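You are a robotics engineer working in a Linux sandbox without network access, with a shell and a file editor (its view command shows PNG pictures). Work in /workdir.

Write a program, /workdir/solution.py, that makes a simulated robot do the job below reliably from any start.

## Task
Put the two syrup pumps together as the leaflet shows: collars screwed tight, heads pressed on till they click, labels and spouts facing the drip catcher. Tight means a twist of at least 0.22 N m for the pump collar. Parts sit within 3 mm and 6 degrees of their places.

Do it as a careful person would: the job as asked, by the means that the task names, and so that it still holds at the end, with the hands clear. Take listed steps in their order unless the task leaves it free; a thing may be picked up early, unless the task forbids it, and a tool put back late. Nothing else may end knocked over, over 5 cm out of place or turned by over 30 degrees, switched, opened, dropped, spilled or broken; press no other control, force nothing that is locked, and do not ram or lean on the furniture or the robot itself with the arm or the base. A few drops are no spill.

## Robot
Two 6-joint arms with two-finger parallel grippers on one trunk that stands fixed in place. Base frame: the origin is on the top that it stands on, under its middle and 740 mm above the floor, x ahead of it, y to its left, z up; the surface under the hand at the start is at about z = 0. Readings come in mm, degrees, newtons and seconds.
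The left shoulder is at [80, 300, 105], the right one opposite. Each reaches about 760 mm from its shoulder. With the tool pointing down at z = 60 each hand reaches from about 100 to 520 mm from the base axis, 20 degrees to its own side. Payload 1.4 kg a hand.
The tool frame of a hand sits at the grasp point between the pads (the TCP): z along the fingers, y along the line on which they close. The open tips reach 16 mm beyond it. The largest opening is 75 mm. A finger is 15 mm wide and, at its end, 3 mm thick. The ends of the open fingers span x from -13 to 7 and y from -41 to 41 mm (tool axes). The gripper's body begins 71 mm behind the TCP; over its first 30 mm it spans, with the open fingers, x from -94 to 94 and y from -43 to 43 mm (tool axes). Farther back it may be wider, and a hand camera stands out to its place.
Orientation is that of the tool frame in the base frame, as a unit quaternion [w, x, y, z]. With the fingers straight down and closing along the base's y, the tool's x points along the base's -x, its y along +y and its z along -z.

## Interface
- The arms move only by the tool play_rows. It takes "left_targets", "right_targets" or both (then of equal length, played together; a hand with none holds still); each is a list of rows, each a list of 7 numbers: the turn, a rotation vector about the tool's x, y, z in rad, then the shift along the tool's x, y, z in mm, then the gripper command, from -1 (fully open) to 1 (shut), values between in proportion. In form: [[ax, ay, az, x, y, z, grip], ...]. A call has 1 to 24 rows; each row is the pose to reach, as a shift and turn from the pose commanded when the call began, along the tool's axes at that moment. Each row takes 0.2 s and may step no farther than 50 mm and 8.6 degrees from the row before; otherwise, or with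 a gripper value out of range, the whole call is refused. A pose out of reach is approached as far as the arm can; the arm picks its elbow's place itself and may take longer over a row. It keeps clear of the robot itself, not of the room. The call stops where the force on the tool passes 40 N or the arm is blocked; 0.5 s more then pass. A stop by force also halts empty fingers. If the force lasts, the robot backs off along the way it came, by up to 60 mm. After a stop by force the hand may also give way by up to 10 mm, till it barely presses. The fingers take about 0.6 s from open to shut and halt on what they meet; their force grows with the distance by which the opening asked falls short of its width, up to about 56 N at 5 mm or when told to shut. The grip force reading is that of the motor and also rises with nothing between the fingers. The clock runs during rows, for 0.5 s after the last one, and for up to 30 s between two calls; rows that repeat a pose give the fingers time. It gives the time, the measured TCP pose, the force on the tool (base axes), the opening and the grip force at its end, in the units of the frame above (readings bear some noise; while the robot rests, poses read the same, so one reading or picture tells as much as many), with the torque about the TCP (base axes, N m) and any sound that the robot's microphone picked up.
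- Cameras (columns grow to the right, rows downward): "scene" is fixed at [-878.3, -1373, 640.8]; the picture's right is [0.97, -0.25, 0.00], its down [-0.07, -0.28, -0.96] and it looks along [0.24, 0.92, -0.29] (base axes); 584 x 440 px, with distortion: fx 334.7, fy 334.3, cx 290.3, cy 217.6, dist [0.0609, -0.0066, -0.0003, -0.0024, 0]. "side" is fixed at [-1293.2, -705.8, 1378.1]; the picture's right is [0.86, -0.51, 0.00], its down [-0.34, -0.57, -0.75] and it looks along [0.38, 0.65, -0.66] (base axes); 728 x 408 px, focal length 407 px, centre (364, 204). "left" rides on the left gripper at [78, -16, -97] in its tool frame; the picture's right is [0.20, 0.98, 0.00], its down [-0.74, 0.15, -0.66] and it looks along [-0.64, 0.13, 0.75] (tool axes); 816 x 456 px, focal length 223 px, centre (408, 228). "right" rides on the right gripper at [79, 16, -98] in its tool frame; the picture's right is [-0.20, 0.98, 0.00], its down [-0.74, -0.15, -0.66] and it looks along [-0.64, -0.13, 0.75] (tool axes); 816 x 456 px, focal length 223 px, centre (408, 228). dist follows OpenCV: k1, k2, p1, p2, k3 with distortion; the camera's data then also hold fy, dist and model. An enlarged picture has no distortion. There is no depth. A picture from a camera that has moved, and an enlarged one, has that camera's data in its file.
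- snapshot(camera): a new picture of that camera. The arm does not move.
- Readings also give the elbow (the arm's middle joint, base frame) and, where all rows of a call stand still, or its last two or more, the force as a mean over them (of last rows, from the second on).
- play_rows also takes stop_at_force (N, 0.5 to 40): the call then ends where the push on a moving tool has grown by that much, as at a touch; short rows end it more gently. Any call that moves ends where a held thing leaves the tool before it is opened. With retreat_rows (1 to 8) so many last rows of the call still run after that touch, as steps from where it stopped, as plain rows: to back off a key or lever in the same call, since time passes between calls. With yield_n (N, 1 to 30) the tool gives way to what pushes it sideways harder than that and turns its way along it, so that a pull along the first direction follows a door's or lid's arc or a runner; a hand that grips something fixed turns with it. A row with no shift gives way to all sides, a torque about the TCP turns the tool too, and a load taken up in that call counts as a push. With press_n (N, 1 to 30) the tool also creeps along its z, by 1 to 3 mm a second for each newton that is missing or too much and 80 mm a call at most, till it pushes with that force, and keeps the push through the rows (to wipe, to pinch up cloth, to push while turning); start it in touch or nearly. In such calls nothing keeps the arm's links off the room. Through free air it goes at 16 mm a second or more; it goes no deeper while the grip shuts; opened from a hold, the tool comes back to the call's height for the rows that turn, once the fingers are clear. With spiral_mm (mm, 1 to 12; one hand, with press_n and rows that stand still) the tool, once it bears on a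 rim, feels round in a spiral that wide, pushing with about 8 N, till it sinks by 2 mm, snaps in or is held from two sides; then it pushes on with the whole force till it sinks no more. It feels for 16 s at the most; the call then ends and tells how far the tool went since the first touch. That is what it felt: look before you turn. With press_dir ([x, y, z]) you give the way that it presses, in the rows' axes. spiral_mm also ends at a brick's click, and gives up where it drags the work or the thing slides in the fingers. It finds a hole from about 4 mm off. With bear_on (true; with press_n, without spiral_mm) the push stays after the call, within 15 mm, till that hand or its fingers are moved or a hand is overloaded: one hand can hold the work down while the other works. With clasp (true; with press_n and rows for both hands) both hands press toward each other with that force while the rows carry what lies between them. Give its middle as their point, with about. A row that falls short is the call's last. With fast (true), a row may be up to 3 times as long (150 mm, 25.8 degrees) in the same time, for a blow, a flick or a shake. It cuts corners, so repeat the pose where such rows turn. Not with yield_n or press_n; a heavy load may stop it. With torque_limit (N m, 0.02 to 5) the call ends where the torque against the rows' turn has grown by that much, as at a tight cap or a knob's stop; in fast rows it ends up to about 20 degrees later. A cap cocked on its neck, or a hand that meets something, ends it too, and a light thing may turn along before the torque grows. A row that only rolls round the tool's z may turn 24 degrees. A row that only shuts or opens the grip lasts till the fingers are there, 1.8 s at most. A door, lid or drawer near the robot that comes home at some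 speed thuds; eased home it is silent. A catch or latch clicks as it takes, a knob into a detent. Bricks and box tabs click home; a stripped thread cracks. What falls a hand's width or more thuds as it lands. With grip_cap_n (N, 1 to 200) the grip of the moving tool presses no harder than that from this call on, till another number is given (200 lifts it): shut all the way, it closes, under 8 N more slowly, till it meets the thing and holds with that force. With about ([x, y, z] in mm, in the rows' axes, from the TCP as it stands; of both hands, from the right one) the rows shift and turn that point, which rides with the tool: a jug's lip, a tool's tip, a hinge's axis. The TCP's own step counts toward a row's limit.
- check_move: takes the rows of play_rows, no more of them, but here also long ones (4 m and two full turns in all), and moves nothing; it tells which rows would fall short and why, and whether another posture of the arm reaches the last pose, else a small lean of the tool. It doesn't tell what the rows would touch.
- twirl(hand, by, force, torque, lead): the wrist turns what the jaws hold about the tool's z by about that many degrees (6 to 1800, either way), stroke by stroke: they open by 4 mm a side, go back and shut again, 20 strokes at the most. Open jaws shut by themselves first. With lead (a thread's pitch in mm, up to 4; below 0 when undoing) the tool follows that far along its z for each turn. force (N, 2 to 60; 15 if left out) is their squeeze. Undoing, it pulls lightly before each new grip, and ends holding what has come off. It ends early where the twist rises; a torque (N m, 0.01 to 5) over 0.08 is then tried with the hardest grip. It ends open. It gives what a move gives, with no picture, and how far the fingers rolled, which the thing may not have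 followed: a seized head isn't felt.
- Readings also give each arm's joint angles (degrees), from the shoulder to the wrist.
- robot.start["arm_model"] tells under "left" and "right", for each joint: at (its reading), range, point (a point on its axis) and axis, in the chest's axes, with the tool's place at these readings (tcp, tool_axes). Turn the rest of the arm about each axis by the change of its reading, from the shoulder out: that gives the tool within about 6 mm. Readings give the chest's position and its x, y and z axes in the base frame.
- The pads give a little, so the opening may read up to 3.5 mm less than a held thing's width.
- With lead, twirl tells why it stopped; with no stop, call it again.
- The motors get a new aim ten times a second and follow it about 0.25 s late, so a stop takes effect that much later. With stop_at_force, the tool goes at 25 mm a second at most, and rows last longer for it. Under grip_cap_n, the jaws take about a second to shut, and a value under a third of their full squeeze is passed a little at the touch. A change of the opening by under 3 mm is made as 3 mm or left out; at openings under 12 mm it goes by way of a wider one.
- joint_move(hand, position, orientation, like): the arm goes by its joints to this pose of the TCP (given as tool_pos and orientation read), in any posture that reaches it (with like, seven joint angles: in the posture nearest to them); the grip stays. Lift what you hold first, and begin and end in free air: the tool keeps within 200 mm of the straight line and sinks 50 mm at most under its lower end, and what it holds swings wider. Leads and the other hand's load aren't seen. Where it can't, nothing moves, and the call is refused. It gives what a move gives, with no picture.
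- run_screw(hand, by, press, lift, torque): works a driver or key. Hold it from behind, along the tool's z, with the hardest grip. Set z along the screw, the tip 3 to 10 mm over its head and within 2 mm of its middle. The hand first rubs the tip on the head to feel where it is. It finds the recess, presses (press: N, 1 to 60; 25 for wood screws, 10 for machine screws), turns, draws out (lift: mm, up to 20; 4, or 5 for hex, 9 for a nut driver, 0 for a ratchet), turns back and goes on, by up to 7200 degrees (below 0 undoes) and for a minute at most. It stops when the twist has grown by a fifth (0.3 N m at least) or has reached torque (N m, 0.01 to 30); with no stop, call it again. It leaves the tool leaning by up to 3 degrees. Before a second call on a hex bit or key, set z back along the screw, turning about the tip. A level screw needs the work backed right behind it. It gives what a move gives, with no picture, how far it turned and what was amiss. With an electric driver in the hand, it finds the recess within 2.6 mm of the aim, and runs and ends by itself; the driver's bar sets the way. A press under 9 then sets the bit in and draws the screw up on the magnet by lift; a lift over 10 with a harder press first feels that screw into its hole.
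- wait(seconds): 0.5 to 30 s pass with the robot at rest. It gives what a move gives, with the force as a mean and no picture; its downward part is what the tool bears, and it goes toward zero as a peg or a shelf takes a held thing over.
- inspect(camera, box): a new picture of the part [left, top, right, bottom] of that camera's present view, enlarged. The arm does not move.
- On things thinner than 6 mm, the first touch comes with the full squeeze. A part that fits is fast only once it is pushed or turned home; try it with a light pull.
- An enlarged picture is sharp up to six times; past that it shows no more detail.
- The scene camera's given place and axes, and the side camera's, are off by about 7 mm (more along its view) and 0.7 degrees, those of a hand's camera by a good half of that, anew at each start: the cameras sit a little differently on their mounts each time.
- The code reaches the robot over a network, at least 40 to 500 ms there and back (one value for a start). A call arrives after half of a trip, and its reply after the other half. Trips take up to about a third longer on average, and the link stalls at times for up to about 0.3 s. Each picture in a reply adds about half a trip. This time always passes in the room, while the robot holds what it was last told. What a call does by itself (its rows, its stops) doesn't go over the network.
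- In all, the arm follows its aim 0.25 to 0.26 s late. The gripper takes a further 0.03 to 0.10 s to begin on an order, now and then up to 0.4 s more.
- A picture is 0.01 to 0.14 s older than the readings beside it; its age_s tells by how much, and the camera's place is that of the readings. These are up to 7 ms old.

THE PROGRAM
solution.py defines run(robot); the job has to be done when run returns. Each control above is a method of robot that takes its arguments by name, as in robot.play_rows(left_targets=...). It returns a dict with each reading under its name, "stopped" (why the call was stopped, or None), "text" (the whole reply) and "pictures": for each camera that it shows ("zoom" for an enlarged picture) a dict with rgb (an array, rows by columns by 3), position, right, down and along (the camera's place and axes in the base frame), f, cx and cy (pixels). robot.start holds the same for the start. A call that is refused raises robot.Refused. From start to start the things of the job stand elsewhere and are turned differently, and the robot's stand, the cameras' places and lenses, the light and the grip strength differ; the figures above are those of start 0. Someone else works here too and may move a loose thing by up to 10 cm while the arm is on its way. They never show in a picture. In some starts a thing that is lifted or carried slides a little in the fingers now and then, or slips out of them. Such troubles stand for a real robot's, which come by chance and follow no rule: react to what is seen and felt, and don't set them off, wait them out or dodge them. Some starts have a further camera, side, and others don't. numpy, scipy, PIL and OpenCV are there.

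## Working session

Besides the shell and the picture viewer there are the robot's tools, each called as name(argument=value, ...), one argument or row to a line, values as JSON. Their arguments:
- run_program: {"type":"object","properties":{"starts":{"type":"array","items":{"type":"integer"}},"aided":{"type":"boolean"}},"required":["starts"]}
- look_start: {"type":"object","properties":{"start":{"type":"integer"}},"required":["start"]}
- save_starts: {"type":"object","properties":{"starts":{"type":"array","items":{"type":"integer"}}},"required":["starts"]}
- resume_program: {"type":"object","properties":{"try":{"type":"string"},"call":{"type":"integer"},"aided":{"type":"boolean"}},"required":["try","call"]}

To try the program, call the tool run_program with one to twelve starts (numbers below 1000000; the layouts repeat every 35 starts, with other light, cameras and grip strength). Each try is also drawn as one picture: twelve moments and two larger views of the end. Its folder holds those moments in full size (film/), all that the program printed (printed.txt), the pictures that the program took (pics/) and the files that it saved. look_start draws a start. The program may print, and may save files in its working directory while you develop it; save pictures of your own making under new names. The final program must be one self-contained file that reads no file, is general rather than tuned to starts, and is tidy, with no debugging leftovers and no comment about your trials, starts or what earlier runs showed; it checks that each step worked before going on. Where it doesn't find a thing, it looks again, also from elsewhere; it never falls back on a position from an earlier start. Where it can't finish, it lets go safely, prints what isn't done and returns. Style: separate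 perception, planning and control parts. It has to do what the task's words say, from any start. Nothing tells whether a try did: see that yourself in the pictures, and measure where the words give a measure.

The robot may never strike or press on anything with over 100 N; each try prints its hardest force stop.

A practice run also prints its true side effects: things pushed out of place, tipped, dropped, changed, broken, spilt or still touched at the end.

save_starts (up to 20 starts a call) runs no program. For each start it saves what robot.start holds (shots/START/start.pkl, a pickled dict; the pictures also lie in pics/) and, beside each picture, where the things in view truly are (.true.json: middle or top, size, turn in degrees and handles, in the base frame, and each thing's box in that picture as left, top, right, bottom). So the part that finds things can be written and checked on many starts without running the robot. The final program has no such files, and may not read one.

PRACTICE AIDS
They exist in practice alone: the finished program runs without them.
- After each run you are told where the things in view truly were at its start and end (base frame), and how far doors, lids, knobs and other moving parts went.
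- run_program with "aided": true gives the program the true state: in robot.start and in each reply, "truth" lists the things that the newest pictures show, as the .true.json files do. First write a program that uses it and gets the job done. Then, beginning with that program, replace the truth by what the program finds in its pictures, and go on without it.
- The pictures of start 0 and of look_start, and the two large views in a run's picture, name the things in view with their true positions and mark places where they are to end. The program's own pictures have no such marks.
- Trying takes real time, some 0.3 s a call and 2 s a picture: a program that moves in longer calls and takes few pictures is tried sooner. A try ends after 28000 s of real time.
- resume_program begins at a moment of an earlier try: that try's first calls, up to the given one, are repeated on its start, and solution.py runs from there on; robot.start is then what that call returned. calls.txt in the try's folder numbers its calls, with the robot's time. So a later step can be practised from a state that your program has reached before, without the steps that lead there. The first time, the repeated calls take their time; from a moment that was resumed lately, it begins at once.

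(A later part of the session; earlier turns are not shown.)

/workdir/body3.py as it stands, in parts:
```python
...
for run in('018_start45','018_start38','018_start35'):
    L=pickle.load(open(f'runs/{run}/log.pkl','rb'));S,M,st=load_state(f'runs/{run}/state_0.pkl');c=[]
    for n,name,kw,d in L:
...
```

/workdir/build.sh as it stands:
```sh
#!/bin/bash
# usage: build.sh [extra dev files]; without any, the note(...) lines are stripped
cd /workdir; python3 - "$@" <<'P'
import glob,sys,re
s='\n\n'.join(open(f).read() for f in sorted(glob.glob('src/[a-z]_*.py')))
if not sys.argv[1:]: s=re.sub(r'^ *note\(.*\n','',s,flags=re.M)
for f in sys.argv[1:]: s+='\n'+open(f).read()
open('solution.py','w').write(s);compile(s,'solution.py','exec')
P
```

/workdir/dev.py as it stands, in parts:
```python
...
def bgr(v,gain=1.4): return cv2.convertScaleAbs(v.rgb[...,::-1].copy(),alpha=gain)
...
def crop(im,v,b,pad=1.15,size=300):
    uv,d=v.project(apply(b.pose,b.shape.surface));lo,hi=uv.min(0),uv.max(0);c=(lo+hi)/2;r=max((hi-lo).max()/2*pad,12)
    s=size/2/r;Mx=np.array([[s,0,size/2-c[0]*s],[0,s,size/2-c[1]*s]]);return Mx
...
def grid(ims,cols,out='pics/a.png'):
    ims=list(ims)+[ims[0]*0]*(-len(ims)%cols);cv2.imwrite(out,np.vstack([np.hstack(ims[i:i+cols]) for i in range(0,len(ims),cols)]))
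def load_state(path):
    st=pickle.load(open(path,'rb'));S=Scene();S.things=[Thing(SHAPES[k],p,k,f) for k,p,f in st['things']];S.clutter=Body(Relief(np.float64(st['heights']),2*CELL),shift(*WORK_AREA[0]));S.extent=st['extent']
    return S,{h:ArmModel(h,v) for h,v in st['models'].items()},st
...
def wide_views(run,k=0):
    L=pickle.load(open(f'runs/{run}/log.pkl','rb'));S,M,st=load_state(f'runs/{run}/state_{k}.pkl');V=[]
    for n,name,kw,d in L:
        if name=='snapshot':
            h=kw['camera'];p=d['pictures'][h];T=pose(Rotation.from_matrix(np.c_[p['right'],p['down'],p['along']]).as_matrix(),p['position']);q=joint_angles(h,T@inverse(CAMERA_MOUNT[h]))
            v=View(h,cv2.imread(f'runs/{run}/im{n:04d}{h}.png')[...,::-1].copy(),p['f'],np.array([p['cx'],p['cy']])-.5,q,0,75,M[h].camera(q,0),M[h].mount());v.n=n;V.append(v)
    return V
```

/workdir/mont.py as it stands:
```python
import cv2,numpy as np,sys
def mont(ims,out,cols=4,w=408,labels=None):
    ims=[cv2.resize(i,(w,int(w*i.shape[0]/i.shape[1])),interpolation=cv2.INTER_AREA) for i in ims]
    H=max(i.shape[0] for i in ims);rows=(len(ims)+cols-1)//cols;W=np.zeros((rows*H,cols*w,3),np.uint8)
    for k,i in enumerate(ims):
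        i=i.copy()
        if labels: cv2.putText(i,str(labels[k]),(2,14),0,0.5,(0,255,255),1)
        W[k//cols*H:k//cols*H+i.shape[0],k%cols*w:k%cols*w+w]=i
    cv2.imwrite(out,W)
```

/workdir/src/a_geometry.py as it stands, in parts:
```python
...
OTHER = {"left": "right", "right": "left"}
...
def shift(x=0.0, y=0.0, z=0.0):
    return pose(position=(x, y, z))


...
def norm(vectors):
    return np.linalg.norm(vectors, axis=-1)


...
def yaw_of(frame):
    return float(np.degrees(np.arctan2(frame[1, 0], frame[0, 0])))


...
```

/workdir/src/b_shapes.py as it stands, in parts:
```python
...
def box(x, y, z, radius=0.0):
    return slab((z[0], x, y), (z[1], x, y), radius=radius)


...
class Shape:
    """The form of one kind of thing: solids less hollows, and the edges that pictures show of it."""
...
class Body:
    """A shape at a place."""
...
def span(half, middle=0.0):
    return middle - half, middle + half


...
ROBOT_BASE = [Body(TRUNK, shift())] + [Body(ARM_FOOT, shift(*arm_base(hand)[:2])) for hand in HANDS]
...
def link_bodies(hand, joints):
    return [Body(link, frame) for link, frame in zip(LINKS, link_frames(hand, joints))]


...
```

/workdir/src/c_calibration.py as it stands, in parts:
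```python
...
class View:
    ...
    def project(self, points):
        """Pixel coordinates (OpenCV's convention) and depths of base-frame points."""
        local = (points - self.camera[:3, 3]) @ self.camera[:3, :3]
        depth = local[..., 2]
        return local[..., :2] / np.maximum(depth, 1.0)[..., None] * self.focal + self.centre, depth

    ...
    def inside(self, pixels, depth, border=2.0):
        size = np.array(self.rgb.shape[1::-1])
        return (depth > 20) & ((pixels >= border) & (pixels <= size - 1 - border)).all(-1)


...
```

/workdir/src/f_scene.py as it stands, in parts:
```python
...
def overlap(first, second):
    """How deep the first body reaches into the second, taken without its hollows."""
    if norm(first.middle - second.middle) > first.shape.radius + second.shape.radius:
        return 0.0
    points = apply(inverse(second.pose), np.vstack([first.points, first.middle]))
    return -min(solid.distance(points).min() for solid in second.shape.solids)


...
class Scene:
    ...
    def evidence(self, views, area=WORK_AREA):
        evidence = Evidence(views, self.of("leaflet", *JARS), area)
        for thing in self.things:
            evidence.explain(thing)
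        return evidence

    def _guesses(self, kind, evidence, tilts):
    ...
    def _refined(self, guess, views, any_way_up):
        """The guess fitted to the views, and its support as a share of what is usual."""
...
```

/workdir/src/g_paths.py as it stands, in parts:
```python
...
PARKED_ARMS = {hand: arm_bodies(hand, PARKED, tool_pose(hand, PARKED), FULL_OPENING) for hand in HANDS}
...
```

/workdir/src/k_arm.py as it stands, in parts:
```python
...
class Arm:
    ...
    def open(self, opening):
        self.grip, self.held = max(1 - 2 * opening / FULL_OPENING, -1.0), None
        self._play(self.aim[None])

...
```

View /workdir/runs/044_start25/film.png

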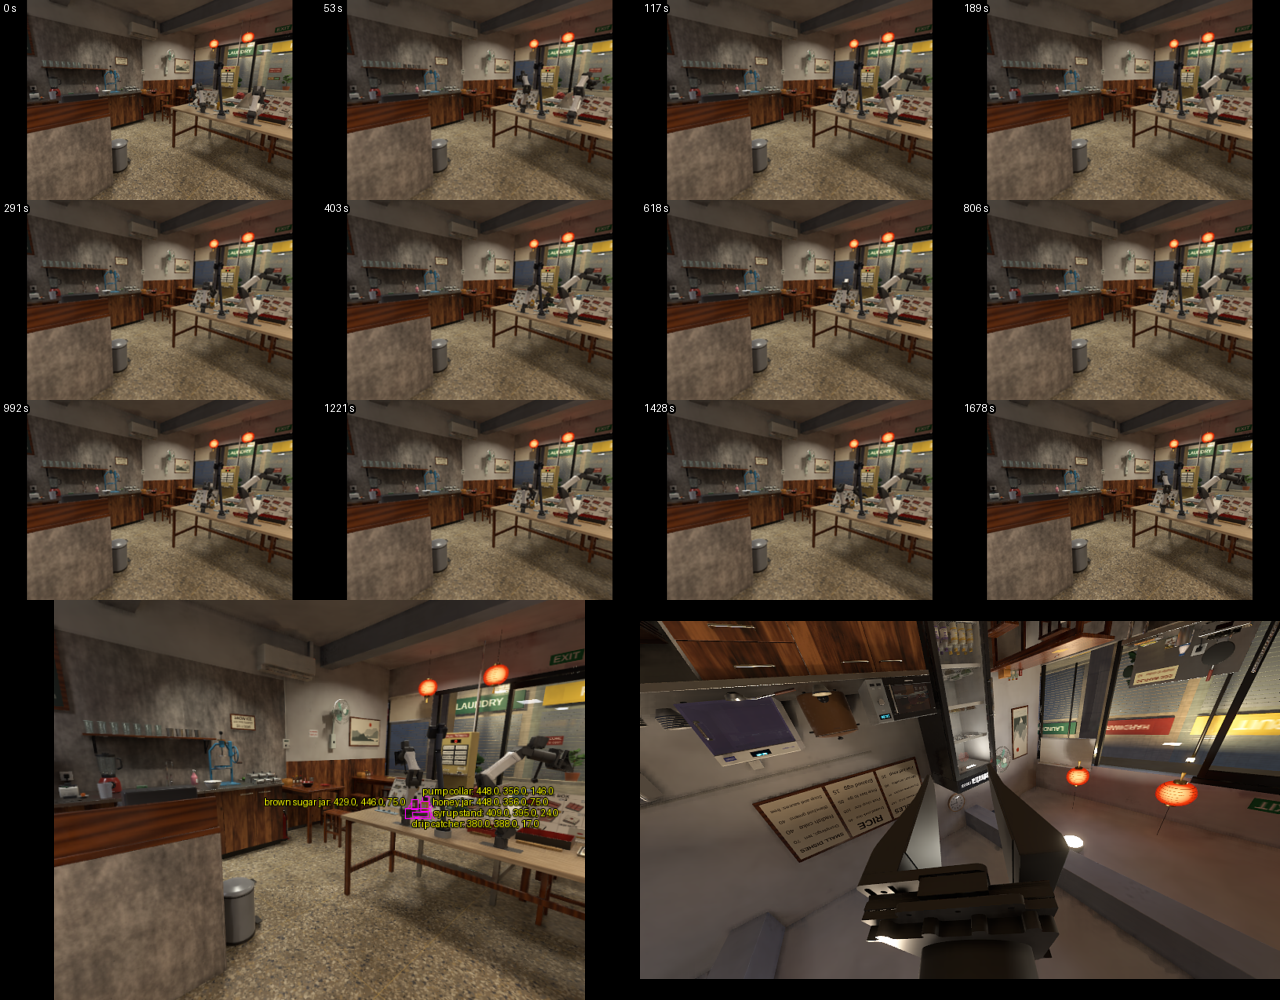

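View /workdir/runs/044_start26/film.png

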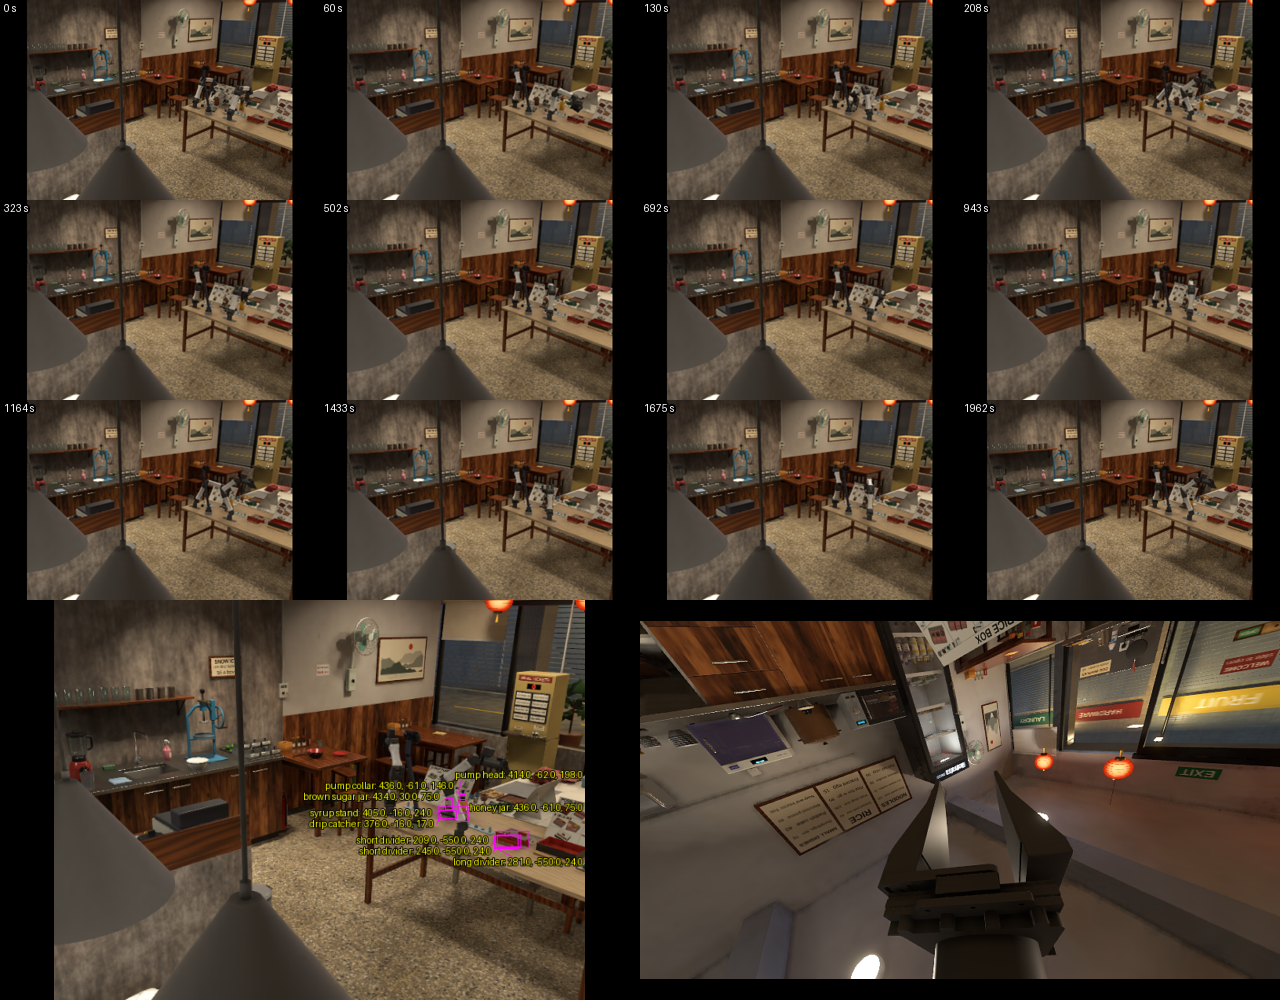

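```bash
cd /workdir && cat dev.py; cat lg.sh sm.sh; ls runs/043_start185 | head -5; ls runs/043_start185 | wc -l; head -5 runs/044_start26/calls.txt; du -sh runs
```

```text
import glob,pickle,sys,os,time,json
for _f in sorted(glob.glob('/workdir/src/[a-z]_*.py')): exec(compile(open(_f).read(),_f,'exec'))
np.set_printoptions(precision=2,suppress=True,linewidth=170)
from mont import mont
def unquat(q): return Rotation.from_quat([q[1],q[2],q[3],q[0]]).as_matrix()
def old_views(run):
    L=pickle.load(open(f'runs/{run}/log.pkl','rb'));V=[];play={h:0 for h in HANDS};last={h:0.4 for h in HANDS}
    for e in L:
        if e['kind']=='play':
            h=e['hand'];q=e['r'][h+'_joint angles'][0];play[h]=np.clip(play[h]-(q-last[h])/0.1,-1,1);last[h]=q;continue
        h=e['hand'];p=list(e['r']['pics'].values())[0]
        T=pose(Rotation.from_matrix(np.c_[p['right'],p['down'],p['along']]).as_matrix(),p['position'])
        v=View(h,cv2.imread(f"runs/{run}/im{e['n']:04d}.png")[...,::-1].copy(),p['f'],np.array([p['cx'],p['cy']])-0.5,joint_angles(h,T@inverse(CAMERA_MOUNT[h])),play[h],75.,T)
        v.n=e['n'];v.kind=e['kind'];V.append(v)
    return V
def cal_views(run):
    D,M=pickle.load(open(f'pics/cal_{run}.pkl','rb'));V=[]
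    for d in D:
        v=View(d['hand'],d['rgb'],d['focal'],d['centre'],d['joints'],d['play'],75.,d['camera']);v.mount=ArmModel(v.hand,M[v.hand]).mount();v.n=d['n'];v.kind=d['kind'];v.good=d['good'];V.append(v)
    return V
def truth0(run):
    L=pickle.load(open(f'runs/{run}/log.pkl','rb'));out={}
    for e in L:
        for t in e['r'].get('truth',[]): out[(t['name'],tuple(t['centre']))]=t
    return list(out.values())
def rectify(v,O,ex,ey,xr,yr,s=8,grid=10,gain=1.6):
    X,Y=np.meshgrid(np.arange(xr[0],xr[1],1/s),np.arange(yr[1],yr[0],-1/s));P=np.array(O)+X[...,None]*ex+Y[...,None]*ey
    uv,_=v.project(P);im=cv2.convertScaleAbs(cv2.remap(v.rgb,uv.astype('f4'),None,cv2.INTER_CUBIC)[...,::-1].copy(),alpha=gain)
    for x in range(int(np.ceil(xr[0]/grid))*grid,int(xr[1]),grid):
        for y in range(int(np.ceil(yr[0]/grid))*grid,int(yr[1])+1,grid): cv2.circle(im,(int((x-xr[0])*s),int((yr[1]-y)*s)),1,(0,255,0) if x and y else (0,0,255),-1)
    return im
def best_views(V,X,n=6,rad=0,key=None):
    c=[]
    for v in V:
        uv,d=v.project(np.array(X,float));r=rad*v.focal/max(d,1)
        if v.kind=='zoom' and v.good and v.inside(uv,d,r+2): c.append((key(v) if key else -v.focal/d,v))
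    return [v for _,v in sorted(c,key=lambda a:a[0])[:n]]
def draw(im,v,body,col=(0,255,0),others=(),sp=1,rad=0):
    eye=v.camera[:3,3];P,_=body.shape.edges(apply(inverse(body.pose),eye),sp);P=apply(body.pose,P)
    h=body.hides(P,eye,-0.35)
    for o in others: h|=o.hides(P,eye,0)
    uv,d=v.project(P[~h])
    for u in uv[v.inside(uv,d)]:
        if rad: cv2.circle(im,(int(round(u[0])),int(round(u[1]))),rad,col,-1)
        else: im[int(round(u[1])),int(round(u[0]))]=col
    return im
def bgr(v,gain=1.4): return cv2.convertScaleAbs(v.rgb[...,::-1].copy(),alpha=gain)
KIND={'syrup stand':'stand','drip catcher':'catcher','brown sugar jar':'brown jar','honey jar':'honey jar','pump barrel':'barrel','pump spring':'spring','pump plunger':'plunger','pump collar':'collar','pump head':'head','parts drainer':'drainer'}
def truth_body(t):
    k=KIND.get(t['name'])
    if k is None: return None,None
    S=SHAPES[k];R=turn(2,t['yaw'])@turn(0,t['tilt'])
    return k,Body(S,pose(R,np.array(t['centre'])-R@S.middle))
def crop(im,v,b,pad=1.15,size=300):
    uv,d=v.project(apply(b.pose,b.shape.surface));lo,hi=uv.min(0),uv.max(0);c=(lo+hi)/2;r=max((hi-lo).max()/2*pad,12)
    s=size/2/r;Mx=np.array([[s,0,size/2-c[0]*s],[0,s,size/2-c[1]*s]]);return Mx
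def overlay(v,b,others=(),size=300,gain=1.5,pad=1.15):
    Mx=crop(None,v,b,pad,size);im=cv2.warpAffine(bgr(v,gain),Mx,(size,size),flags=cv2.INTER_CUBIC)
    P,px,_,_=visible_edges(v,b,others,250)
    for u in px@Mx[:,:2].T+Mx[:,2]:
        if 0<=u[0]<size-1 and 0<=u[1]<size-1: im[int(round(u[1])),int(round(u[0]))]=(0,255,0)
    return im
def survey_views(run):
    V=[]
    for n,h,f,c,q,play,qo in pickle.load(open(f'runs/{run}/survey.pkl','rb')):
        m=ArmModel(h);v=View(h,cv2.imread(f'runs/{run}/im{n:04d}{h}.png')[...,::-1].copy(),f,c,q,play,75.,m.camera(q,play),m.mount());v.qo=qo;V.append(v)
    return V
def calibrated(run,redo=False):
    V=survey_views(run);p=f'pics/cal_{run}.pkl'
    if redo or not os.path.exists(p):
        c=Calibration();t=time.time()
        for v in V: c.add(v)
        r=c.solve();print(run,'miss %.2f'%r,len(c.pairs),sum(len(x[2]) for x in c.pairs),'%.1fs'%(time.time()-t));pickle.dump(([v.camera for v in V],{h:c.models[h].values for h in HANDS}),open(p,'wb'))
    C,M=pickle.load(open(p,'rb'));M={h:ArmModel(h,M[h]) for h in HANDS}
    for v,c in zip(V,C):
        v.camera=c;v.mount=M[v.hand].mount();o=OTHER[v.hand]
        v.robot=ROBOT_BASE+link_bodies(v.hand,v.joints)+arm_bodies(o,v.qo,M[o].tool(v.qo),75)
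    return V,M
def truths(run):
    out=[]
    for _,_,_,r in pickle.load(open(f'runs/{run}/log.pkl','rb')):
        for t in r.get('truth',[]):
            if not any(t['name']==o['name'] and norm(np.subtract(t['centre'],o['centre']))<5 for o in out): out.append(t)
    return out
RUNS=[f'008_start{s}' for s in (0,1,4,5,8,9,13,17)]
def aligned_truth(run):
    p=f'pics/al_{run}.pkl'
    if not os.path.exists(p):
        V,M=calibrated(run);B=[truth_body(t) for t in truths(run)];B=[(k,b) for k,b in B if k];a=[];c=[]
        for k,b in B:
            if k in('collar','head','catcher'):
                f=fit_pose(b,freedom([.3,.3,2],[8,8,2]),V);a.append(b.middle);c.append(apply(f.pose,b.shape.middle))
        a,c=np.array(a),np.array(c);a0,c0=a.mean(0),c.mean(0);u,w=(a-a0)[:,:2],(c-c0)[:,:2]
        R=turn(2,np.degrees(np.arctan2((u[:,0]*w[:,1]-u[:,1]*w[:,0]).sum(),(u*w).sum())));G=pose(R,c0-R@a0);print(run,'rigid residual',np.abs(apply(G,a)-c).max(0))
        pickle.dump((G,[(k,G@b.pose) for k,b in B]),open(p,'wb'))
    G,L=pickle.load(open(p,'rb'));return G,[(k,Body(SHAPES[k],T)) for k,T in L]
def load_scene(run):
    T,H=pickle.load(open(f'pics/scene_{run}.pkl','rb'));S=Scene();S.things=[Thing(SHAPES[k],p,k) for k,p in T];S.clutter=Body(Relief(H,2*CELL),shift(*WORK_AREA[0]));return S
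_ls=load_scene
def load_scene(run):
    S=_ls(run);p=np.array([t.middle[:2] for t in S.things if t.kind in HOLDS]);S.extent=np.array([[120,p[:,1].min()],[520,p[:,1].max()]]);return S
def load_fits(run):
    F=pickle.load(open(f'runs/{run}/fits.pkl','rb'))
    for f in F:
        f['V']=[]
        for d in f['views']:
            g=glob.glob(f"runs/{run}/im{d['n']:04d}*.png");g=[x for x in g if 'zoom' in x or d['hand'] in x][0]
            f['V'].append(lambda d=d,g=g:View(d['hand'],cv2.imread(g)[...,::-1].copy(),d['focal'],d['centre'],d['joints'],d['play'],d['opening'],d['camera'],d['mount']))
    return F
def fit_image(f,k=0,pose_=None,gain=1.5):
    v=f['V'][k]();b=Body(SHAPES[f['kind']],f['pose'] if pose_ is None else pose_);im=bgr(v,gain)
    P,px,_,_=visible_edges(v,b,[Body(SHAPES[k],p) for k,p in f['others'] if norm(p[:3,3]-b.pose[:3,3])<300],400)
    for u in px: cv2.circle(im,(int(round(u[0]*8)),int(round(u[1]*8))),9,(0,255,0),-1,cv2.LINE_AA,3)
    return im
def sheet(ims,cols=2,w=680,out='pics/a.png'):
    ims=[cv2.resize(i,(w,int(w*456/816)),interpolation=cv2.INTER_AREA) for i in ims];ims+=[ims[0]*0]*(-len(ims)%cols)
    cv2.imwrite(out,np.vstack([np.hstack(ims[i:i+cols]) for i in range(0,len(ims),cols)]))
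def view_of(run,d):
    g=[x for x in glob.glob(f"runs/{run}/im{d['n']:04d}*.png") if 'zoom' in x or d['hand'] in x][0]
    v=View(d['hand'],cv2.imread(g)[...,::-1].copy(),d['focal'],d['centre'],d['joints'],d['play'],d['opening'],d['camera'],d['mount']);v.n=d['n'];return v
def orbit(kind):
    out=[]
    for run in('013_start0','013_start9','013_start13'):
        st=pickle.load(open(f'runs/{run}/state_survey.pkl','rb'));O,_=pickle.load(open(f'runs/{run}/orbit.pkl','rb'))
        for i,(k,T,_) in enumerate(st['things']):
            if kind in k:
                vs=[view_of(run,z) for j,w,z in O if j==i];others=[Body(SHAPES[k2],T2) for j,(k2,T2,_) in enumerate(st['things']) if j!=i and 5<norm(T2[:3,3]-T[:3,3])<330]
                if len(vs)>2: out.append(dict(run=run,kind=k,pose=T,views=vs,others=others))
    return out
def upright_crop(v,b,size=(400,560),pad=1.08,gain=1.6):
    "re-rendered as by a level camera aimed at the body"
    z=unit(b.middle-v.eye);x=unit(np.cross(z,UP));R=np.c_[x,np.cross(z,x),z];P=(apply(b.pose,b.shape.surface)-v.eye)@R;u=P[:,:2]/P[:,2:]
    f=min(np.array(size)/2/np.abs(u).max(0))/pad;K=np.array([[f,0,size[0]/2],[0,f,size[1]/2],[0,0,1]]);K0=np.array([[v.focal,0,v.centre[0]],[0,v.focal,v.centre[1]],[0,0,1]])
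    H=K@R.T@v.camera[:3,:3]@np.linalg.inv(K0);return cv2.warpPerspective(bgr(v,gain),H,size,flags=cv2.INTER_CUBIC),H
def grid(ims,cols,out='pics/a.png'):
    ims=list(ims)+[ims[0]*0]*(-len(ims)%cols);cv2.imwrite(out,np.vstack([np.hstack(ims[i:i+cols]) for i in range(0,len(ims),cols)]))
def load_state(path):
    st=pickle.load(open(path,'rb'));S=Scene();S.things=[Thing(SHAPES[k],p,k,f) for k,p,f in st['things']];S.clutter=Body(Relief(np.float64(st['heights']),2*CELL),shift(*WORK_AREA[0]));S.extent=st['extent']
    return S,{h:ArmModel(h,v) for h,v in st['models'].items()},st
def lags(run):
    "per play call: n, hand, joints read, joints commanded, previous commanded, reply, kw"
    L=pickle.load(open(f'runs/{run}/log.pkl','rb'));rd=lambda r,h:pose(unquat(r[h+'_orientation']),r[h+'_tool_pos']);cmd={h:rd(L[0][3],h) for h in HANDS};out=[]
    for n,name,kw,r in L[1:]:
        for h in HANDS:
            if h+'_targets' in kw and name=='play_rows':
                row=np.array(kw[h+'_targets'][-1]);c0=cmd[h];cmd[h]=cmd[h]@small_motion(np.r_[np.degrees(row[:3]),row[3:6]]);T=rd(r,h)
                out.append((n,h,joint_angles(h,T),joint_angles(h,cmd[h]),joint_angles(h,c0),r,kw))
                if r['stopped']: cmd[h]=T
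    return out
def wide_views(run,k=0):
    L=pickle.load(open(f'runs/{run}/log.pkl','rb'));S,M,st=load_state(f'runs/{run}/state_{k}.pkl');V=[]
    for n,name,kw,d in L:
        if name=='snapshot':
            h=kw['camera'];p=d['pictures'][h];T=pose(Rotation.from_matrix(np.c_[p['right'],p['down'],p['along']]).as_matrix(),p['position']);q=joint_angles(h,T@inverse(CAMERA_MOUNT[h]))
            v=View(h,cv2.imread(f'runs/{run}/im{n:04d}{h}.png')[...,::-1].copy(),p['f'],np.array([p['cx'],p['cy']])-.5,q,0,75,M[h].camera(q,0),M[h].mount());v.n=n;V.append(v)
    return V
#!/bin/bash
# lg.sh run from to [width]
awk -v a=$2 -v b=$3 '$1 ~ /^[0-9]+$/ && $2 ~ /^t/ && $1>=a && $1<=b' runs/$1/notes.txt | grep -v "  lower\|  shove\|  turn\|  press\|CHECKPOINT\|SOUND" | sed 's/  */ /g; s/ t[0-9]* / /; s/Traceback.*//; s/measure/m/' | cut -c1-${4:-105}
#!/bin/bash
# sm.sh runid : short event summary
for d in runs/$1_start*; do echo "== ${d##*start}: $(grep -h "SETBACK\|missing \['\|thud\| push [a-z]\|blocked\|phantom" $d/notes.txt | grep '^[0-9]' | sed 's/Traceback.*//; s/[~^].*//; s/ t[0-9]* / /; s/SETBACK //; s/  */ /g' | cut -c1-60 | tr '\n' ';')"; done
calls.txt
film.png
fits.pkl
im0000left.png
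im0000right.png
213
1 2.1 s play_rows
2 4.2 s play_rows
3 7.8 s play_rows
4 8.0 s snapshot
5 10.7 s play_rows
13G	runs
```

```bash
cd /workdir && ./build.sh devlog.py
cat mkreplay.py | head -30
```

```text
import pickle,sys
run,a,b=sys.argv[1],int(sys.argv[2]),int(sys.argv[3]);looks=eval(sys.argv[4])
L=pickle.load(open(f'runs/{run}/log.pkl','rb'))
calls=[(n,name,kw) for n,name,kw,d in L if a<n<=b and name=='play_rows']
open('solution.py','w').write('''CALLS=%r
LOOKS=%r
def run(robot):
    for n,name,kw in CALLS:
        r=robot.play_rows(**kw);h='left' if 'left_targets' in kw else 'right'
        if n in LOOKS:
            T=robot.snapshot(camera=h).get('truth',[])
            print(n,r[h+'_wrist_torque'][2],[(t['name'][-6:],round(t['centre'][1]),t['yaw']) for t in T if any(w in t['name'] for w in('collar','jar','syrup stand'))])
'''%(calls,list(looks)))
s are given.
```

run_program(
  starts=[26,32,25],
  aided=false,
)

```text
start 26: the program ran to its end; ended at 1899 s after 1228 calls; force stops 0; side effects: none; picture: runs/045_start26/film.png
truly, at the start (base frame, mm): syrup stand middle [405.0, -16.0, 24.0], turned -88.0 degrees; drip catcher middle [187.0, 44.0, 9.0], turned -157.0 degrees; brown sugar jar middle [388.0, 147.0, 67.0], turned -177.0 degrees; pump barrel middle [381.0, 233.0, 12.0], turned -62.0 degrees; pump spring middle [385.0, 341.0, 15.0], turned 53.0 degrees; honey jar middle [518.0, -202.0, 67.0], turned 1.0 degrees; pump barrel middle [192.0, -179.0, 11.0], turned -179.0 degrees; pump spring middle [522.0, -95.0, 15.0], turned -93.0 degrees; pump plunger middle [319.0, -266.0, 46.0], turned -95.0 degrees; pump collar middle [174.0, 249.0, 16.0], turned 78.0 degrees; pump head middle [283.0, 398.0, 14.0], turned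 -93.0 degrees; pump collar middle [422.0, -158.0, 16.0], turned 63.0 degrees; pump head middle [263.0, -111.0, 14.0], turned -29.0 degrees; parts drainer middle [317.0, -294.0, 24.0], turned -95.0 degrees; parts drainer middle [295.0, 230.0, 24.0], turned -90.0 degrees; leaflet middle [593.0, 179.0, 133.0], turned -89.0 degrees
truly, at the end (base frame, mm): syrup stand middle [406.0, -16.0, 24.0], turned -88.0 degrees; drip catcher middle [374.0, -17.0, 17.0], turned -88.0 degrees; brown sugar jar middle [434.0, 31.0, 75.0], turned -90.0 degrees; pump barrel middle [434.0, 31.0, 90.0], turned 42.0 degrees; honey jar middle [437.0, -61.0, 75.0], turned -90.0 degrees; pump barrel middle [437.0, -61.0, 90.0], turned 131.0 degrees; pump plunger middle [437.0, -61.0, 159.0], turned -53.0 degrees; pump collar middle [437.0, -61.0, 146.0], turned -177.0 degrees; pump head middle [414.0, -63.0, 199.0], turned -86.0 degrees; pump head middle [412.0, 29.0, 199.0], turned -87.0 degrees; short divider middle [245.0, -550.0, 24.0], turned -90.0 degrees; short divider middle [209.0, -550.0, 24.0], turned -90.0 degrees; long divider middle [281.0, -550.0, 24.0], turned -90.0 degrees
Setback: the head isn't where it was.
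Both pumps are assembled.

start 32: the program ran to its end; ended at 1911 s after 949 calls; force stops 0; side effects: none; picture: runs/045_start32/film.png
truly, at the start (base frame, mm): syrup stand middle [367.0, 202.0, 24.0], turned -81.0 degrees; drip catcher middle [245.0, 180.0, 9.0], turned -90.0 degrees; brown sugar jar middle [554.0, 120.0, 67.0], turned 72.0 degrees; pump barrel middle [418.0, 567.0, 11.0], turned 66.0 degrees; pump spring middle [214.0, 358.0, 15.0], turned 104.0 degrees; pump plunger middle [295.0, 402.0, 46.0], turned -90.0 degrees; honey jar middle [529.0, 1.0, 67.0], turned 26.0 degrees; pump barrel middle [391.0, 7.0, 11.0], turned -45.0 degrees; pump spring middle [195.0, -138.0, 15.0], turned -119.0 degrees; pump plunger middle [309.0, -72.0, 46.0], turned -87.0 degrees; pump collar middle [334.0, 590.0, 16.0], turned -4.0 degrees; pump head middle [186.0, 420.0, 14.0], turned -138.0 degrees; pump collar middle [177.0, 191.0, 16.0], turned -96.0 degrees; pump head middle [251.0, 50.0, 14.0], turned 108.0 degrees; rice box cover middle [413.0, -350.0, 18.0], turned -90.0 degrees; long divider middle [281.0, -350.0, 24.0], turned -90.0 degrees
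truly, at the end (base frame, mm): syrup stand middle [367.0, 202.0, 24.0], turned -81.0 degrees; drip catcher middle [338.0, 197.0, 17.0], turned 99.0 degrees; brown sugar jar middle [390.0, 252.0, 75.0], turned -81.0 degrees; pump barrel middle [418.0, 567.0, 11.0], turned 66.0 degrees; pump spring middle [214.0, 358.0, 15.0], turned 104.0 degrees; pump plunger middle [295.0, 402.0, 46.0], turned -90.0 degrees; honey jar middle [404.0, 162.0, 75.0], turned -80.0 degrees; pump barrel middle [390.0, 253.0, 91.0], turned 77.0 degrees; pump spring middle [195.0, -138.0, 15.0], turned -119.0 degrees; pump plunger middle [309.0, -72.0, 46.0], turned -87.0 degrees; pump collar middle [334.0, 590.0, 16.0], turned -4.0 degrees; pump head middle [186.0, 420.0, 14.0], turned -138.0 degrees; pump collar middle [177.0, 191.0, 16.0], turned -96.0 degrees; pump head middle [251.0, 50.0, 14.0], turned 108.0 degrees; short divider middle [245.0, -350.0, 24.0], turned -90.0 degrees; short divider middle [209.0, -350.0, 24.0], turned -90.0 degrees
Setback: the catcher slipped out of the fingers.
Setback: no barrel can be found.
Setback: no barrel can be found.
Setback: no barrel can be found.
Setback: no barrel can be found.
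Setback: no barrel can be found.
Setback: no barrel can be found.
Setback: no barrel can be found.
Setback: no barrel can be found.
Setback: no barrel can be found.
Not done: fit the barrel of the honey jar; fit the spring of the brown jar; fit the spring of the honey jar; fit the plunger of the brown jar; fit the plunger of the honey jar; fit the collar of the brown jar; tighten the collar of the brown jar; fit the collar of the honey jar; tighten the collar of the honey jar; fit the head of the brown jar; fit the head of the honey jar; set the head of the brown jar right; set the head of the honey jar right; take the hands clear.

start 25: the program ran to its end; ended at 1858 s after 1317 calls; force stops 0; side effects: none; picture: runs/045_start25/film.png
truly, at the start (base frame, mm): syrup stand middle [409.0, 395.0, 24.0], turned -78.0 degrees; drip catcher middle [205.0, 383.0, 9.0], turned 11.0 degrees; brown sugar jar middle [448.0, 602.0, 67.0], turned 22.0 degrees; pump barrel middle [356.0, 585.0, 11.0], turned 164.0 degrees; pump spring middle [207.0, 629.0, 15.0], turned -87.0 degrees; pump plunger middle [295.0, 602.0, 46.0], turned -90.0 degrees; honey jar middle [395.0, 212.0, 67.0], turned -8.0 degrees; pump barrel middle [81.0, 134.0, 11.0], turned 64.0 degrees; pump spring middle [537.0, 318.0, 15.0], turned 109.0 degrees; pump plunger middle [289.0, 161.0, 46.0], turned -87.0 degrees; pump collar middle [426.0, 703.0, 16.0], turned -60.0 degrees; pump head middle [160.0, 481.0, 14.0], turned 119.0 degrees; pump collar middle [390.0, 80.0, 16.0], turned 143.0 degrees; pump head middle [308.0, 53.0, 22.0], turned 14.0 degrees; parts drainer middle [295.0, 630.0, 24.0], turned -90.0 degrees; lacquer rice box middle [375.0, -435.0, 25.0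], turned -90.0 degrees
truly, at the end (base frame, mm): syrup stand middle [409.0, 395.0, 24.0], turned -79.0 degrees; drip catcher middle [380.0, 388.0, 17.0], turned 101.0 degrees; brown sugar jar middle [430.0, 446.0, 75.0], turned -80.0 degrees; pump barrel middle [430.0, 446.0, 90.0], turned 129.0 degrees; honey jar middle [448.0, 355.0, 75.0], turned -80.0 degrees; pump barrel middle [448.0, 355.0, 90.0], turned 145.0 degrees; pump plunger middle [447.0, 355.0, 160.0], turned 15.0 degrees; pump collar middle [430.0, 446.0, 146.0], turned 138.0 degrees; pump collar middle [448.0, 355.0, 146.0], turned -18.0 degrees; pump head middle [424.0, 350.0, 198.0], turned -79.0 degrees
Setback: the head isn't where it was.
Both pumps are assembled.
```

```bash
cd /workdir && export OMP_NUM_THREADS=1 && ./sm.sh 045; grep -n "STEP 1[4-8]" runs/045_start26/notes.txt; grep -n "note(" src/f_scene.py src/l_rig.py | cut -c1-220; ./lg.sh 045_start32 0 60 130 | head -50
```

```text
== 25: 573 blocked plunger [ -0.1 -0.1 0.4 -0.8 1.3 145.9];599 blocked plunger [ 0.1 -0.4 0.4 -0.8 -0.2 145.3];1155 the head isn't where it was;1167 phantom head at [318.4 432.3 7.8];1172 phantom head at [350.7 341.4 32.1];1177 phantom head at [325.3 345.9 21.1];1177 searched around [109.2 485.1]: missing ['head'];
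== 26: 1145 the head isn't where it was;
== 32: 40 survey missing ['barrel'];50 the catcher slipped out of the fingers* rise), 8.0);65 searched around [238.3 180.2]: missing ['barrel'];452 searched everywhere: missing ['barrel'];452 no barrel can be found;509 searched everywhere: missing ['barrel'];509 no barrel can be found;567 searched everywhere: missing ['barrel'];567 no barrel can be found;623 searched everywhere: missing ['barrel'];623 no barrel can be found;678 searched everywhere: missing ['barrel'];678 no barrel can be found;733 searched everywhere: missing ['barrel'];733 no barrel can be found;780 searched everywhere: missing ['barrel'];837 searched everywhere: missing ['barrel'];837 no barrel can be found;893 searched everywhere: missing ['barrel'];893 no barrel can be found;948 searched everywhere: missing ['barrel'];948 no barrel can be found;
828:1085 t1660 STEP 14 fit the head of the brown jar
866:1141 t1741 STEP 15 fit the head of the honey jar
889:1155 t1777 STEP 15 fit the head of the honey jar
934:1223 t1890 STEP 16 set the head of the brown jar right
938:1224 t1890 STEP 17 set the head of the honey jar right
942:1225 t1890 STEP 18 take the hands clear
src/f_scene.py:105:    note('floor width %.1f' % width)
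src/f_scene.py:226:            note('found %s s%.2f lean %.0f at %s' % (kind, _, lean_of(thing.pose), thing.middle))
src/f_scene.py:247:        note('doubted %s' % [thing.kind for thing in doubted])
src/f_scene.py:263:            note('label %s %s %s' % (jar.kind, seen, labelled))
src/l_rig.py:122:        note('survey missing %s' % self.scene.missing())
src/l_rig.py:130:                note('phantom %s at %s' % (thing.kind, thing.middle))
src/l_rig.py:144:        note('searched around %s: missing %s' % (spot, self.scene.missing()))
src/l_rig.py:153:        note('searched everywhere: missing %s' % self.scene.missing())
src/l_rig.py:180:            note('measure', thing, fits[-1], views, self.scene.others(thing))
src/l_rig.py:188:        note('TAKEN', thing, fit, views, self.scene.others(thing)) if thing.kind == 'catcher' or fit.pose[:3, 2] @ thing.pose[:3, 2] < 0 else None
src/l_rig.py:212:            note('held', thing, fits[-1], views, self.scene.others(thing), arm.tool)
src/l_rig.py:216:        note('TAKEN', thing, fit, views, self.scene.others(thing), arm.tool) if thing.kind == 'catcher' else None
0 STEP 0 look over the table
40 found leaflet s1.62 lean 0 at [606.7 383.4 133.7]
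40 found leaflet s1.13 lean 0 at [604.9 538.2 133.3]
40 found brown jar s1.84 lean 0 at [550.1 118.8 67.4]
40 found honey jar s1.73 lean 0 at [523.5 0.1 67.9]
40 found drainer s1.25 lean 0 at [291. 430.4 22.9]
40 found drainer s1.24 lean 0 at [ 305.1 -101.4 23.3]
40 found stand s1.08 lean 0 at [362.7 201.4 23.1]
40 found catcher s1.15 lean 0 at [239.9 179.7 8.1]
40 found barrel s1.12 lean 86 at [386.4 5.6 11.7]
40 found plunger s1.06 lean 0 at [291. 402.4 45.7]
40 found plunger s1.05 lean 0 at [303.6 -73.8 46.5]
40 found collar s1.17 lean 0 at [171.8 190.9 15.7]
40 found collar s1.09 lean 0 at [330. 589.5 15.9]
40 found head s1.16 lean 1 at [181.5 420. 13.5]
40 found head s1.13 lean 1 at [245.9 49.8 13.6]
40 found spring s1.39 lean 0 at [209.7 358.5 14.8]
40 found spring s1.39 lean 0 at [ 188.9 -138.4 16. ]
40 label brown jar [0. 1.4 4.3 2.6] [0. 0. 0.1 0. ]
40 label honey jar [0. 2.5 4.5 1.5] [0. 0.1 0. 1.5]
40 survey missing ['barrel']
40 STEP 1 put the drip catcher in its tray
40 catcher at 2.8 -93.1 -7.7 yaw 171.0
40 move catcher left tilt 0 final True
43 #0 m catcher s0.93 n312 d[ 0.1 -0. 0.1 0.9 -0. -0.1] at [240.8 179.7 -0.1]
43 #1 TAKEN catcher s0.93 n312 d[ 0.1 -0. 0.1 0.9 -0. -0.1] at [240.8 179.7 -0.1]
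46 #2 m catcher s0.89 n310 d[-0. -0. -0.1 -0.6 -0.4 0.3] at [240.2 179.2 0.1]
46 #3 TAKEN catcher s0.89 n310 d[-0. -0. -0.1 -0.6 -0.4 0.3] at [240.2 179.2 0.1]
49 gripped 53.6 of 53.2 miss 0.8
50 SETBACK the catcher slipped out of the fingers* rise), 8.0)
```

```bash
cd /workdir && export OMP_NUM_THREADS=1 && cat > br1.py <<'E'
exec(open('dev.py').read())
run='045_start32'
V=wide_views(run);S,M,st=load_state(f'runs/{run}/state_0.pkl')
print(len(V))
X=np.array([414,567,11.])
b=Body(Shape([box(span(90),span(90),(0,20))]),shift(*X[:2]))
c=[v for v in V if v.inside(*v.project(X))]
c.sort(key=lambda v:norm(v.eye-X))
ims=[]
sel=[v for v in c if v.n<=40][:6]+[v for v in c if v.n>40][:6]
for v in sel:
    Mx=crop(None,v,b,1.0,330);im=cv2.warpAffine(bgr(v,1.2),Mx,(330,330),flags=cv2.INTER_CUBIC);cv2.putText(im,'%d %d'%(v.n,norm(v.eye-X)),(5,20),0,.6,(0,0,255),2);ims.append(im)
grid(ims,4)
E
python3 br1.py
```

```text
258
```

View /workdir/pics/a.png

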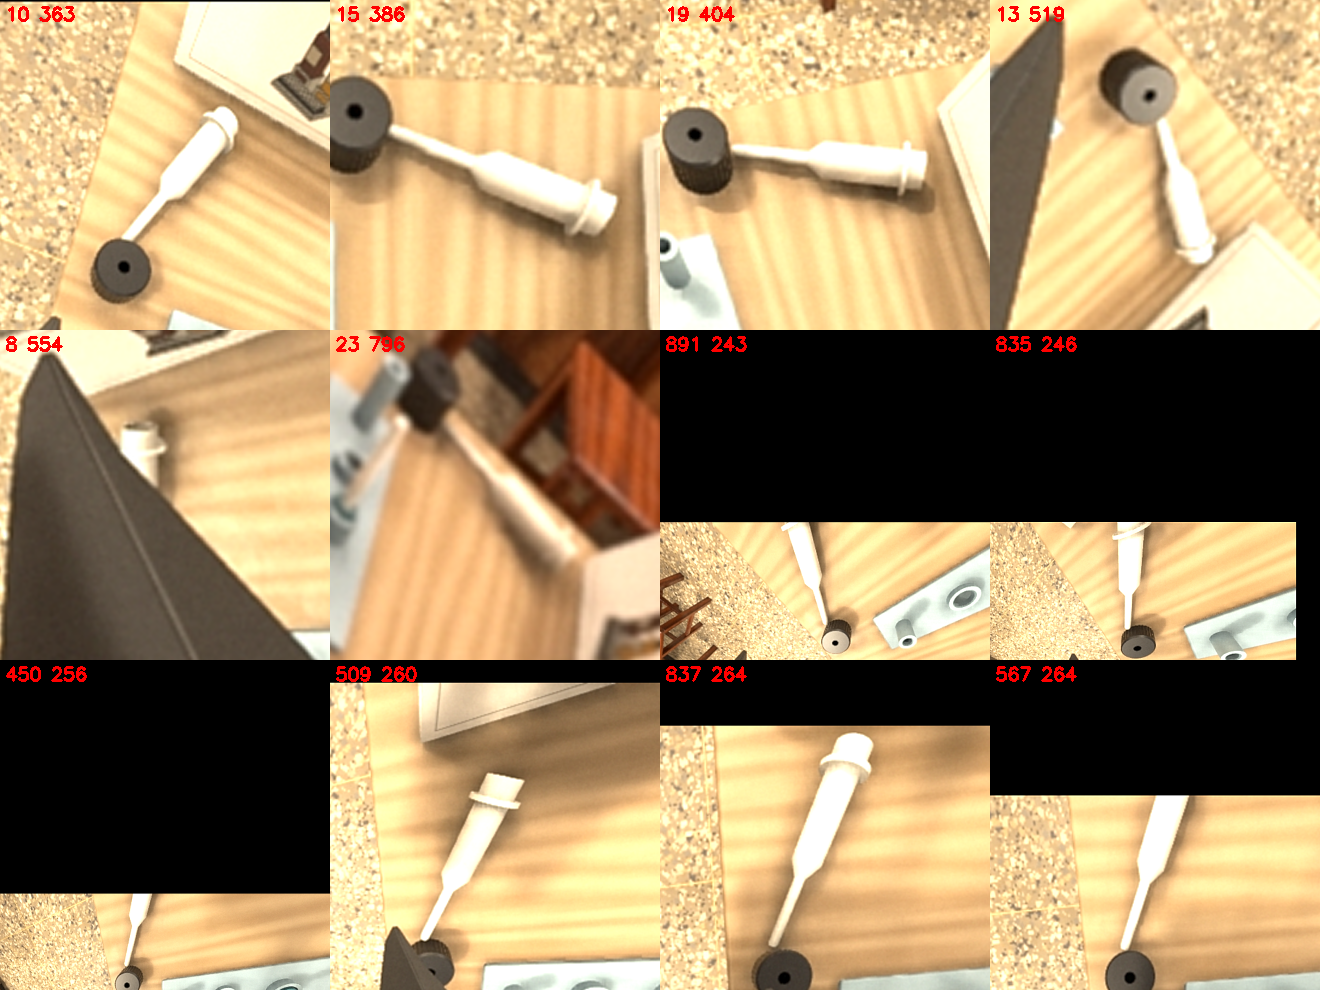

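```bash
cd /workdir && export OMP_NUM_THREADS=1 && cat st6.py | head -30; cat > br2.py <<'E'
exec(open('dev.py').read())
run='045_start32'
V=wide_views(run);S,M,st=load_state(f'runs/{run}/state_0.pkl')
note=lambda *a:None
for v in V: v.robot=ROBOT_BASE+link_bodies(v.hand,v.joints)+PARKED_ARMS[OTHER[v.hand]]
for name,views in (('survey',[v for v in V if v.n<=40]),('search',[v for v in V if 452<v.n<=509])):
    ev=S.evidence(views)
    for score,g in S._guesses('barrel',ev,(85,)):
        t,s=S._refined(g,views,False)
        print(name,'%.2f'%score,g.middle,'->',t.middle,'yaw %.0f'%yaw_of(t.pose),'%.2f'%s,[(o.kind,round(overlap(t,o),1)) for o in S.things if overlap(t,o)>0])
E
python3 br2.py
```

```text
from st1 import *
runs=sorted({r.split('_start')[1]:r for r in sorted(os.path.basename(os.path.dirname(p)) for p in glob.glob('runs/0[2-4]*/state_0.pkl'))}.values())
for run in runs[int(sys.argv[1])::2]:
    V,st=survey(run)
    T=[Thing(SHAPES[t[0]],t[1],t[0]) for t in st['things']]
    if not any(t.kind=='stand' for t in T): T+=[Thing(SHAPES[t[0]],t[1],t[0]) for t in pickle.load(open(f'runs/{run}/state_1.pkl','rb'))['things'] if t[0]=='stand']
    S=Scene();S.things=[t for t in T if t.kind in ('leaflet','drainer',*JARS)];t0=time.time();log=[];_r=S._refined
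    def rf(*a):
        r=_r(*a);log.append(r[1]);return r
    S._refined=rf;S.take_stock(['stand'],V);t=[t for t in T if t.kind=='stand'][0];f=S.of('stand')
    print(run,'%.0fs'%(time.time()-t0),len(log),'ok' if f and norm(f[0].middle-t.middle)<4 and abs(wrap(yaw_of(f[0].pose)-yaw_of(t.pose)))<2 else 'BAD',np.sort(log)[::-1][:6],flush=True)
survey 0.52 [ 510.   -522.     11.52] -> [ 507.29 -521.04    8.33] yaw 174 0.41 []
survey 0.52 [ 513.   -471.     11.52] -> [ 503.69 -466.59   11.23] yaw 90 0.39 []
survey 0.50 [ 510.   -471.     11.52] -> [ 508.35 -473.33   11.84] yaw -5 0.38 []
survey 0.49 [ 570.   -465.     11.52] -> [ 566.21 -462.48   12.13] yaw 87 0.32 []
survey 0.47 [ 507.   -681.     11.52] -> [ 508.07 -662.41    6.8 ] yaw 173 0.47 []
survey 0.46 [ 564.   -465.     11.52] -> [ 550.93 -462.63    7.26] yaw -90 0.38 []
survey 0.46 [ 624.   -465.     11.52] -> [ 632.78 -463.08   12.07] yaw 79 0.38 []
survey 0.45 [ 717.   -348.     11.52] -> [ 711.89 -358.08    6.08] yaw -178 0.41 []
survey 0.45 [ 507.   -726.     11.52] -> [ 499.62 -733.24   18.35] yaw -180 0.42 []
survey 0.44 [ 507.   -567.     11.52] -> [ 508.11 -573.39   10.32] yaw 178 0.42 []
search 0.52 [ 513.   -471.     11.52] -> [ 505.75 -466.89   10.59] yaw 93 0.39 []
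search 0.46 [ 564.   -465.     11.52] -> [ 551.77 -457.26    6.21] yaw -85 0.34 []
search 0.43 [ 624.   -465.     11.52] -> [ 637.16 -463.25   10.89] yaw 77 0.36 []
search 0.43 [ 513.   -468.     11.52] -> [ 517.4  -471.41    8.46] yaw -6 0.31 []
search 0.43 [ 513.   -519.     11.52] -> [ 508.34 -521.17    7.31] yaw 174 0.43 []
search 0.42 [ 717.   -345.     11.52] -> [ 712.13 -355.09    4.99] yaw -180 0.39 []
search 0.41 [717.    78.    11.52] -> [716.61  78.25  13.48] yaw 178 0.34 []
search 0.41 [ 660.   -465.     11.52] -> [ 665.06 -463.17   12.8 ] yaw -84 0.28 []
search 0.38 [ 504.   -591.     11.52] -> [ 507.68 -602.74    8.42] yaw 6 0.47 []
search 0.38 [ 567.   -465.     11.52] -> [ 560.01 -461.66   15.35] yaw 87 0.30 []
```

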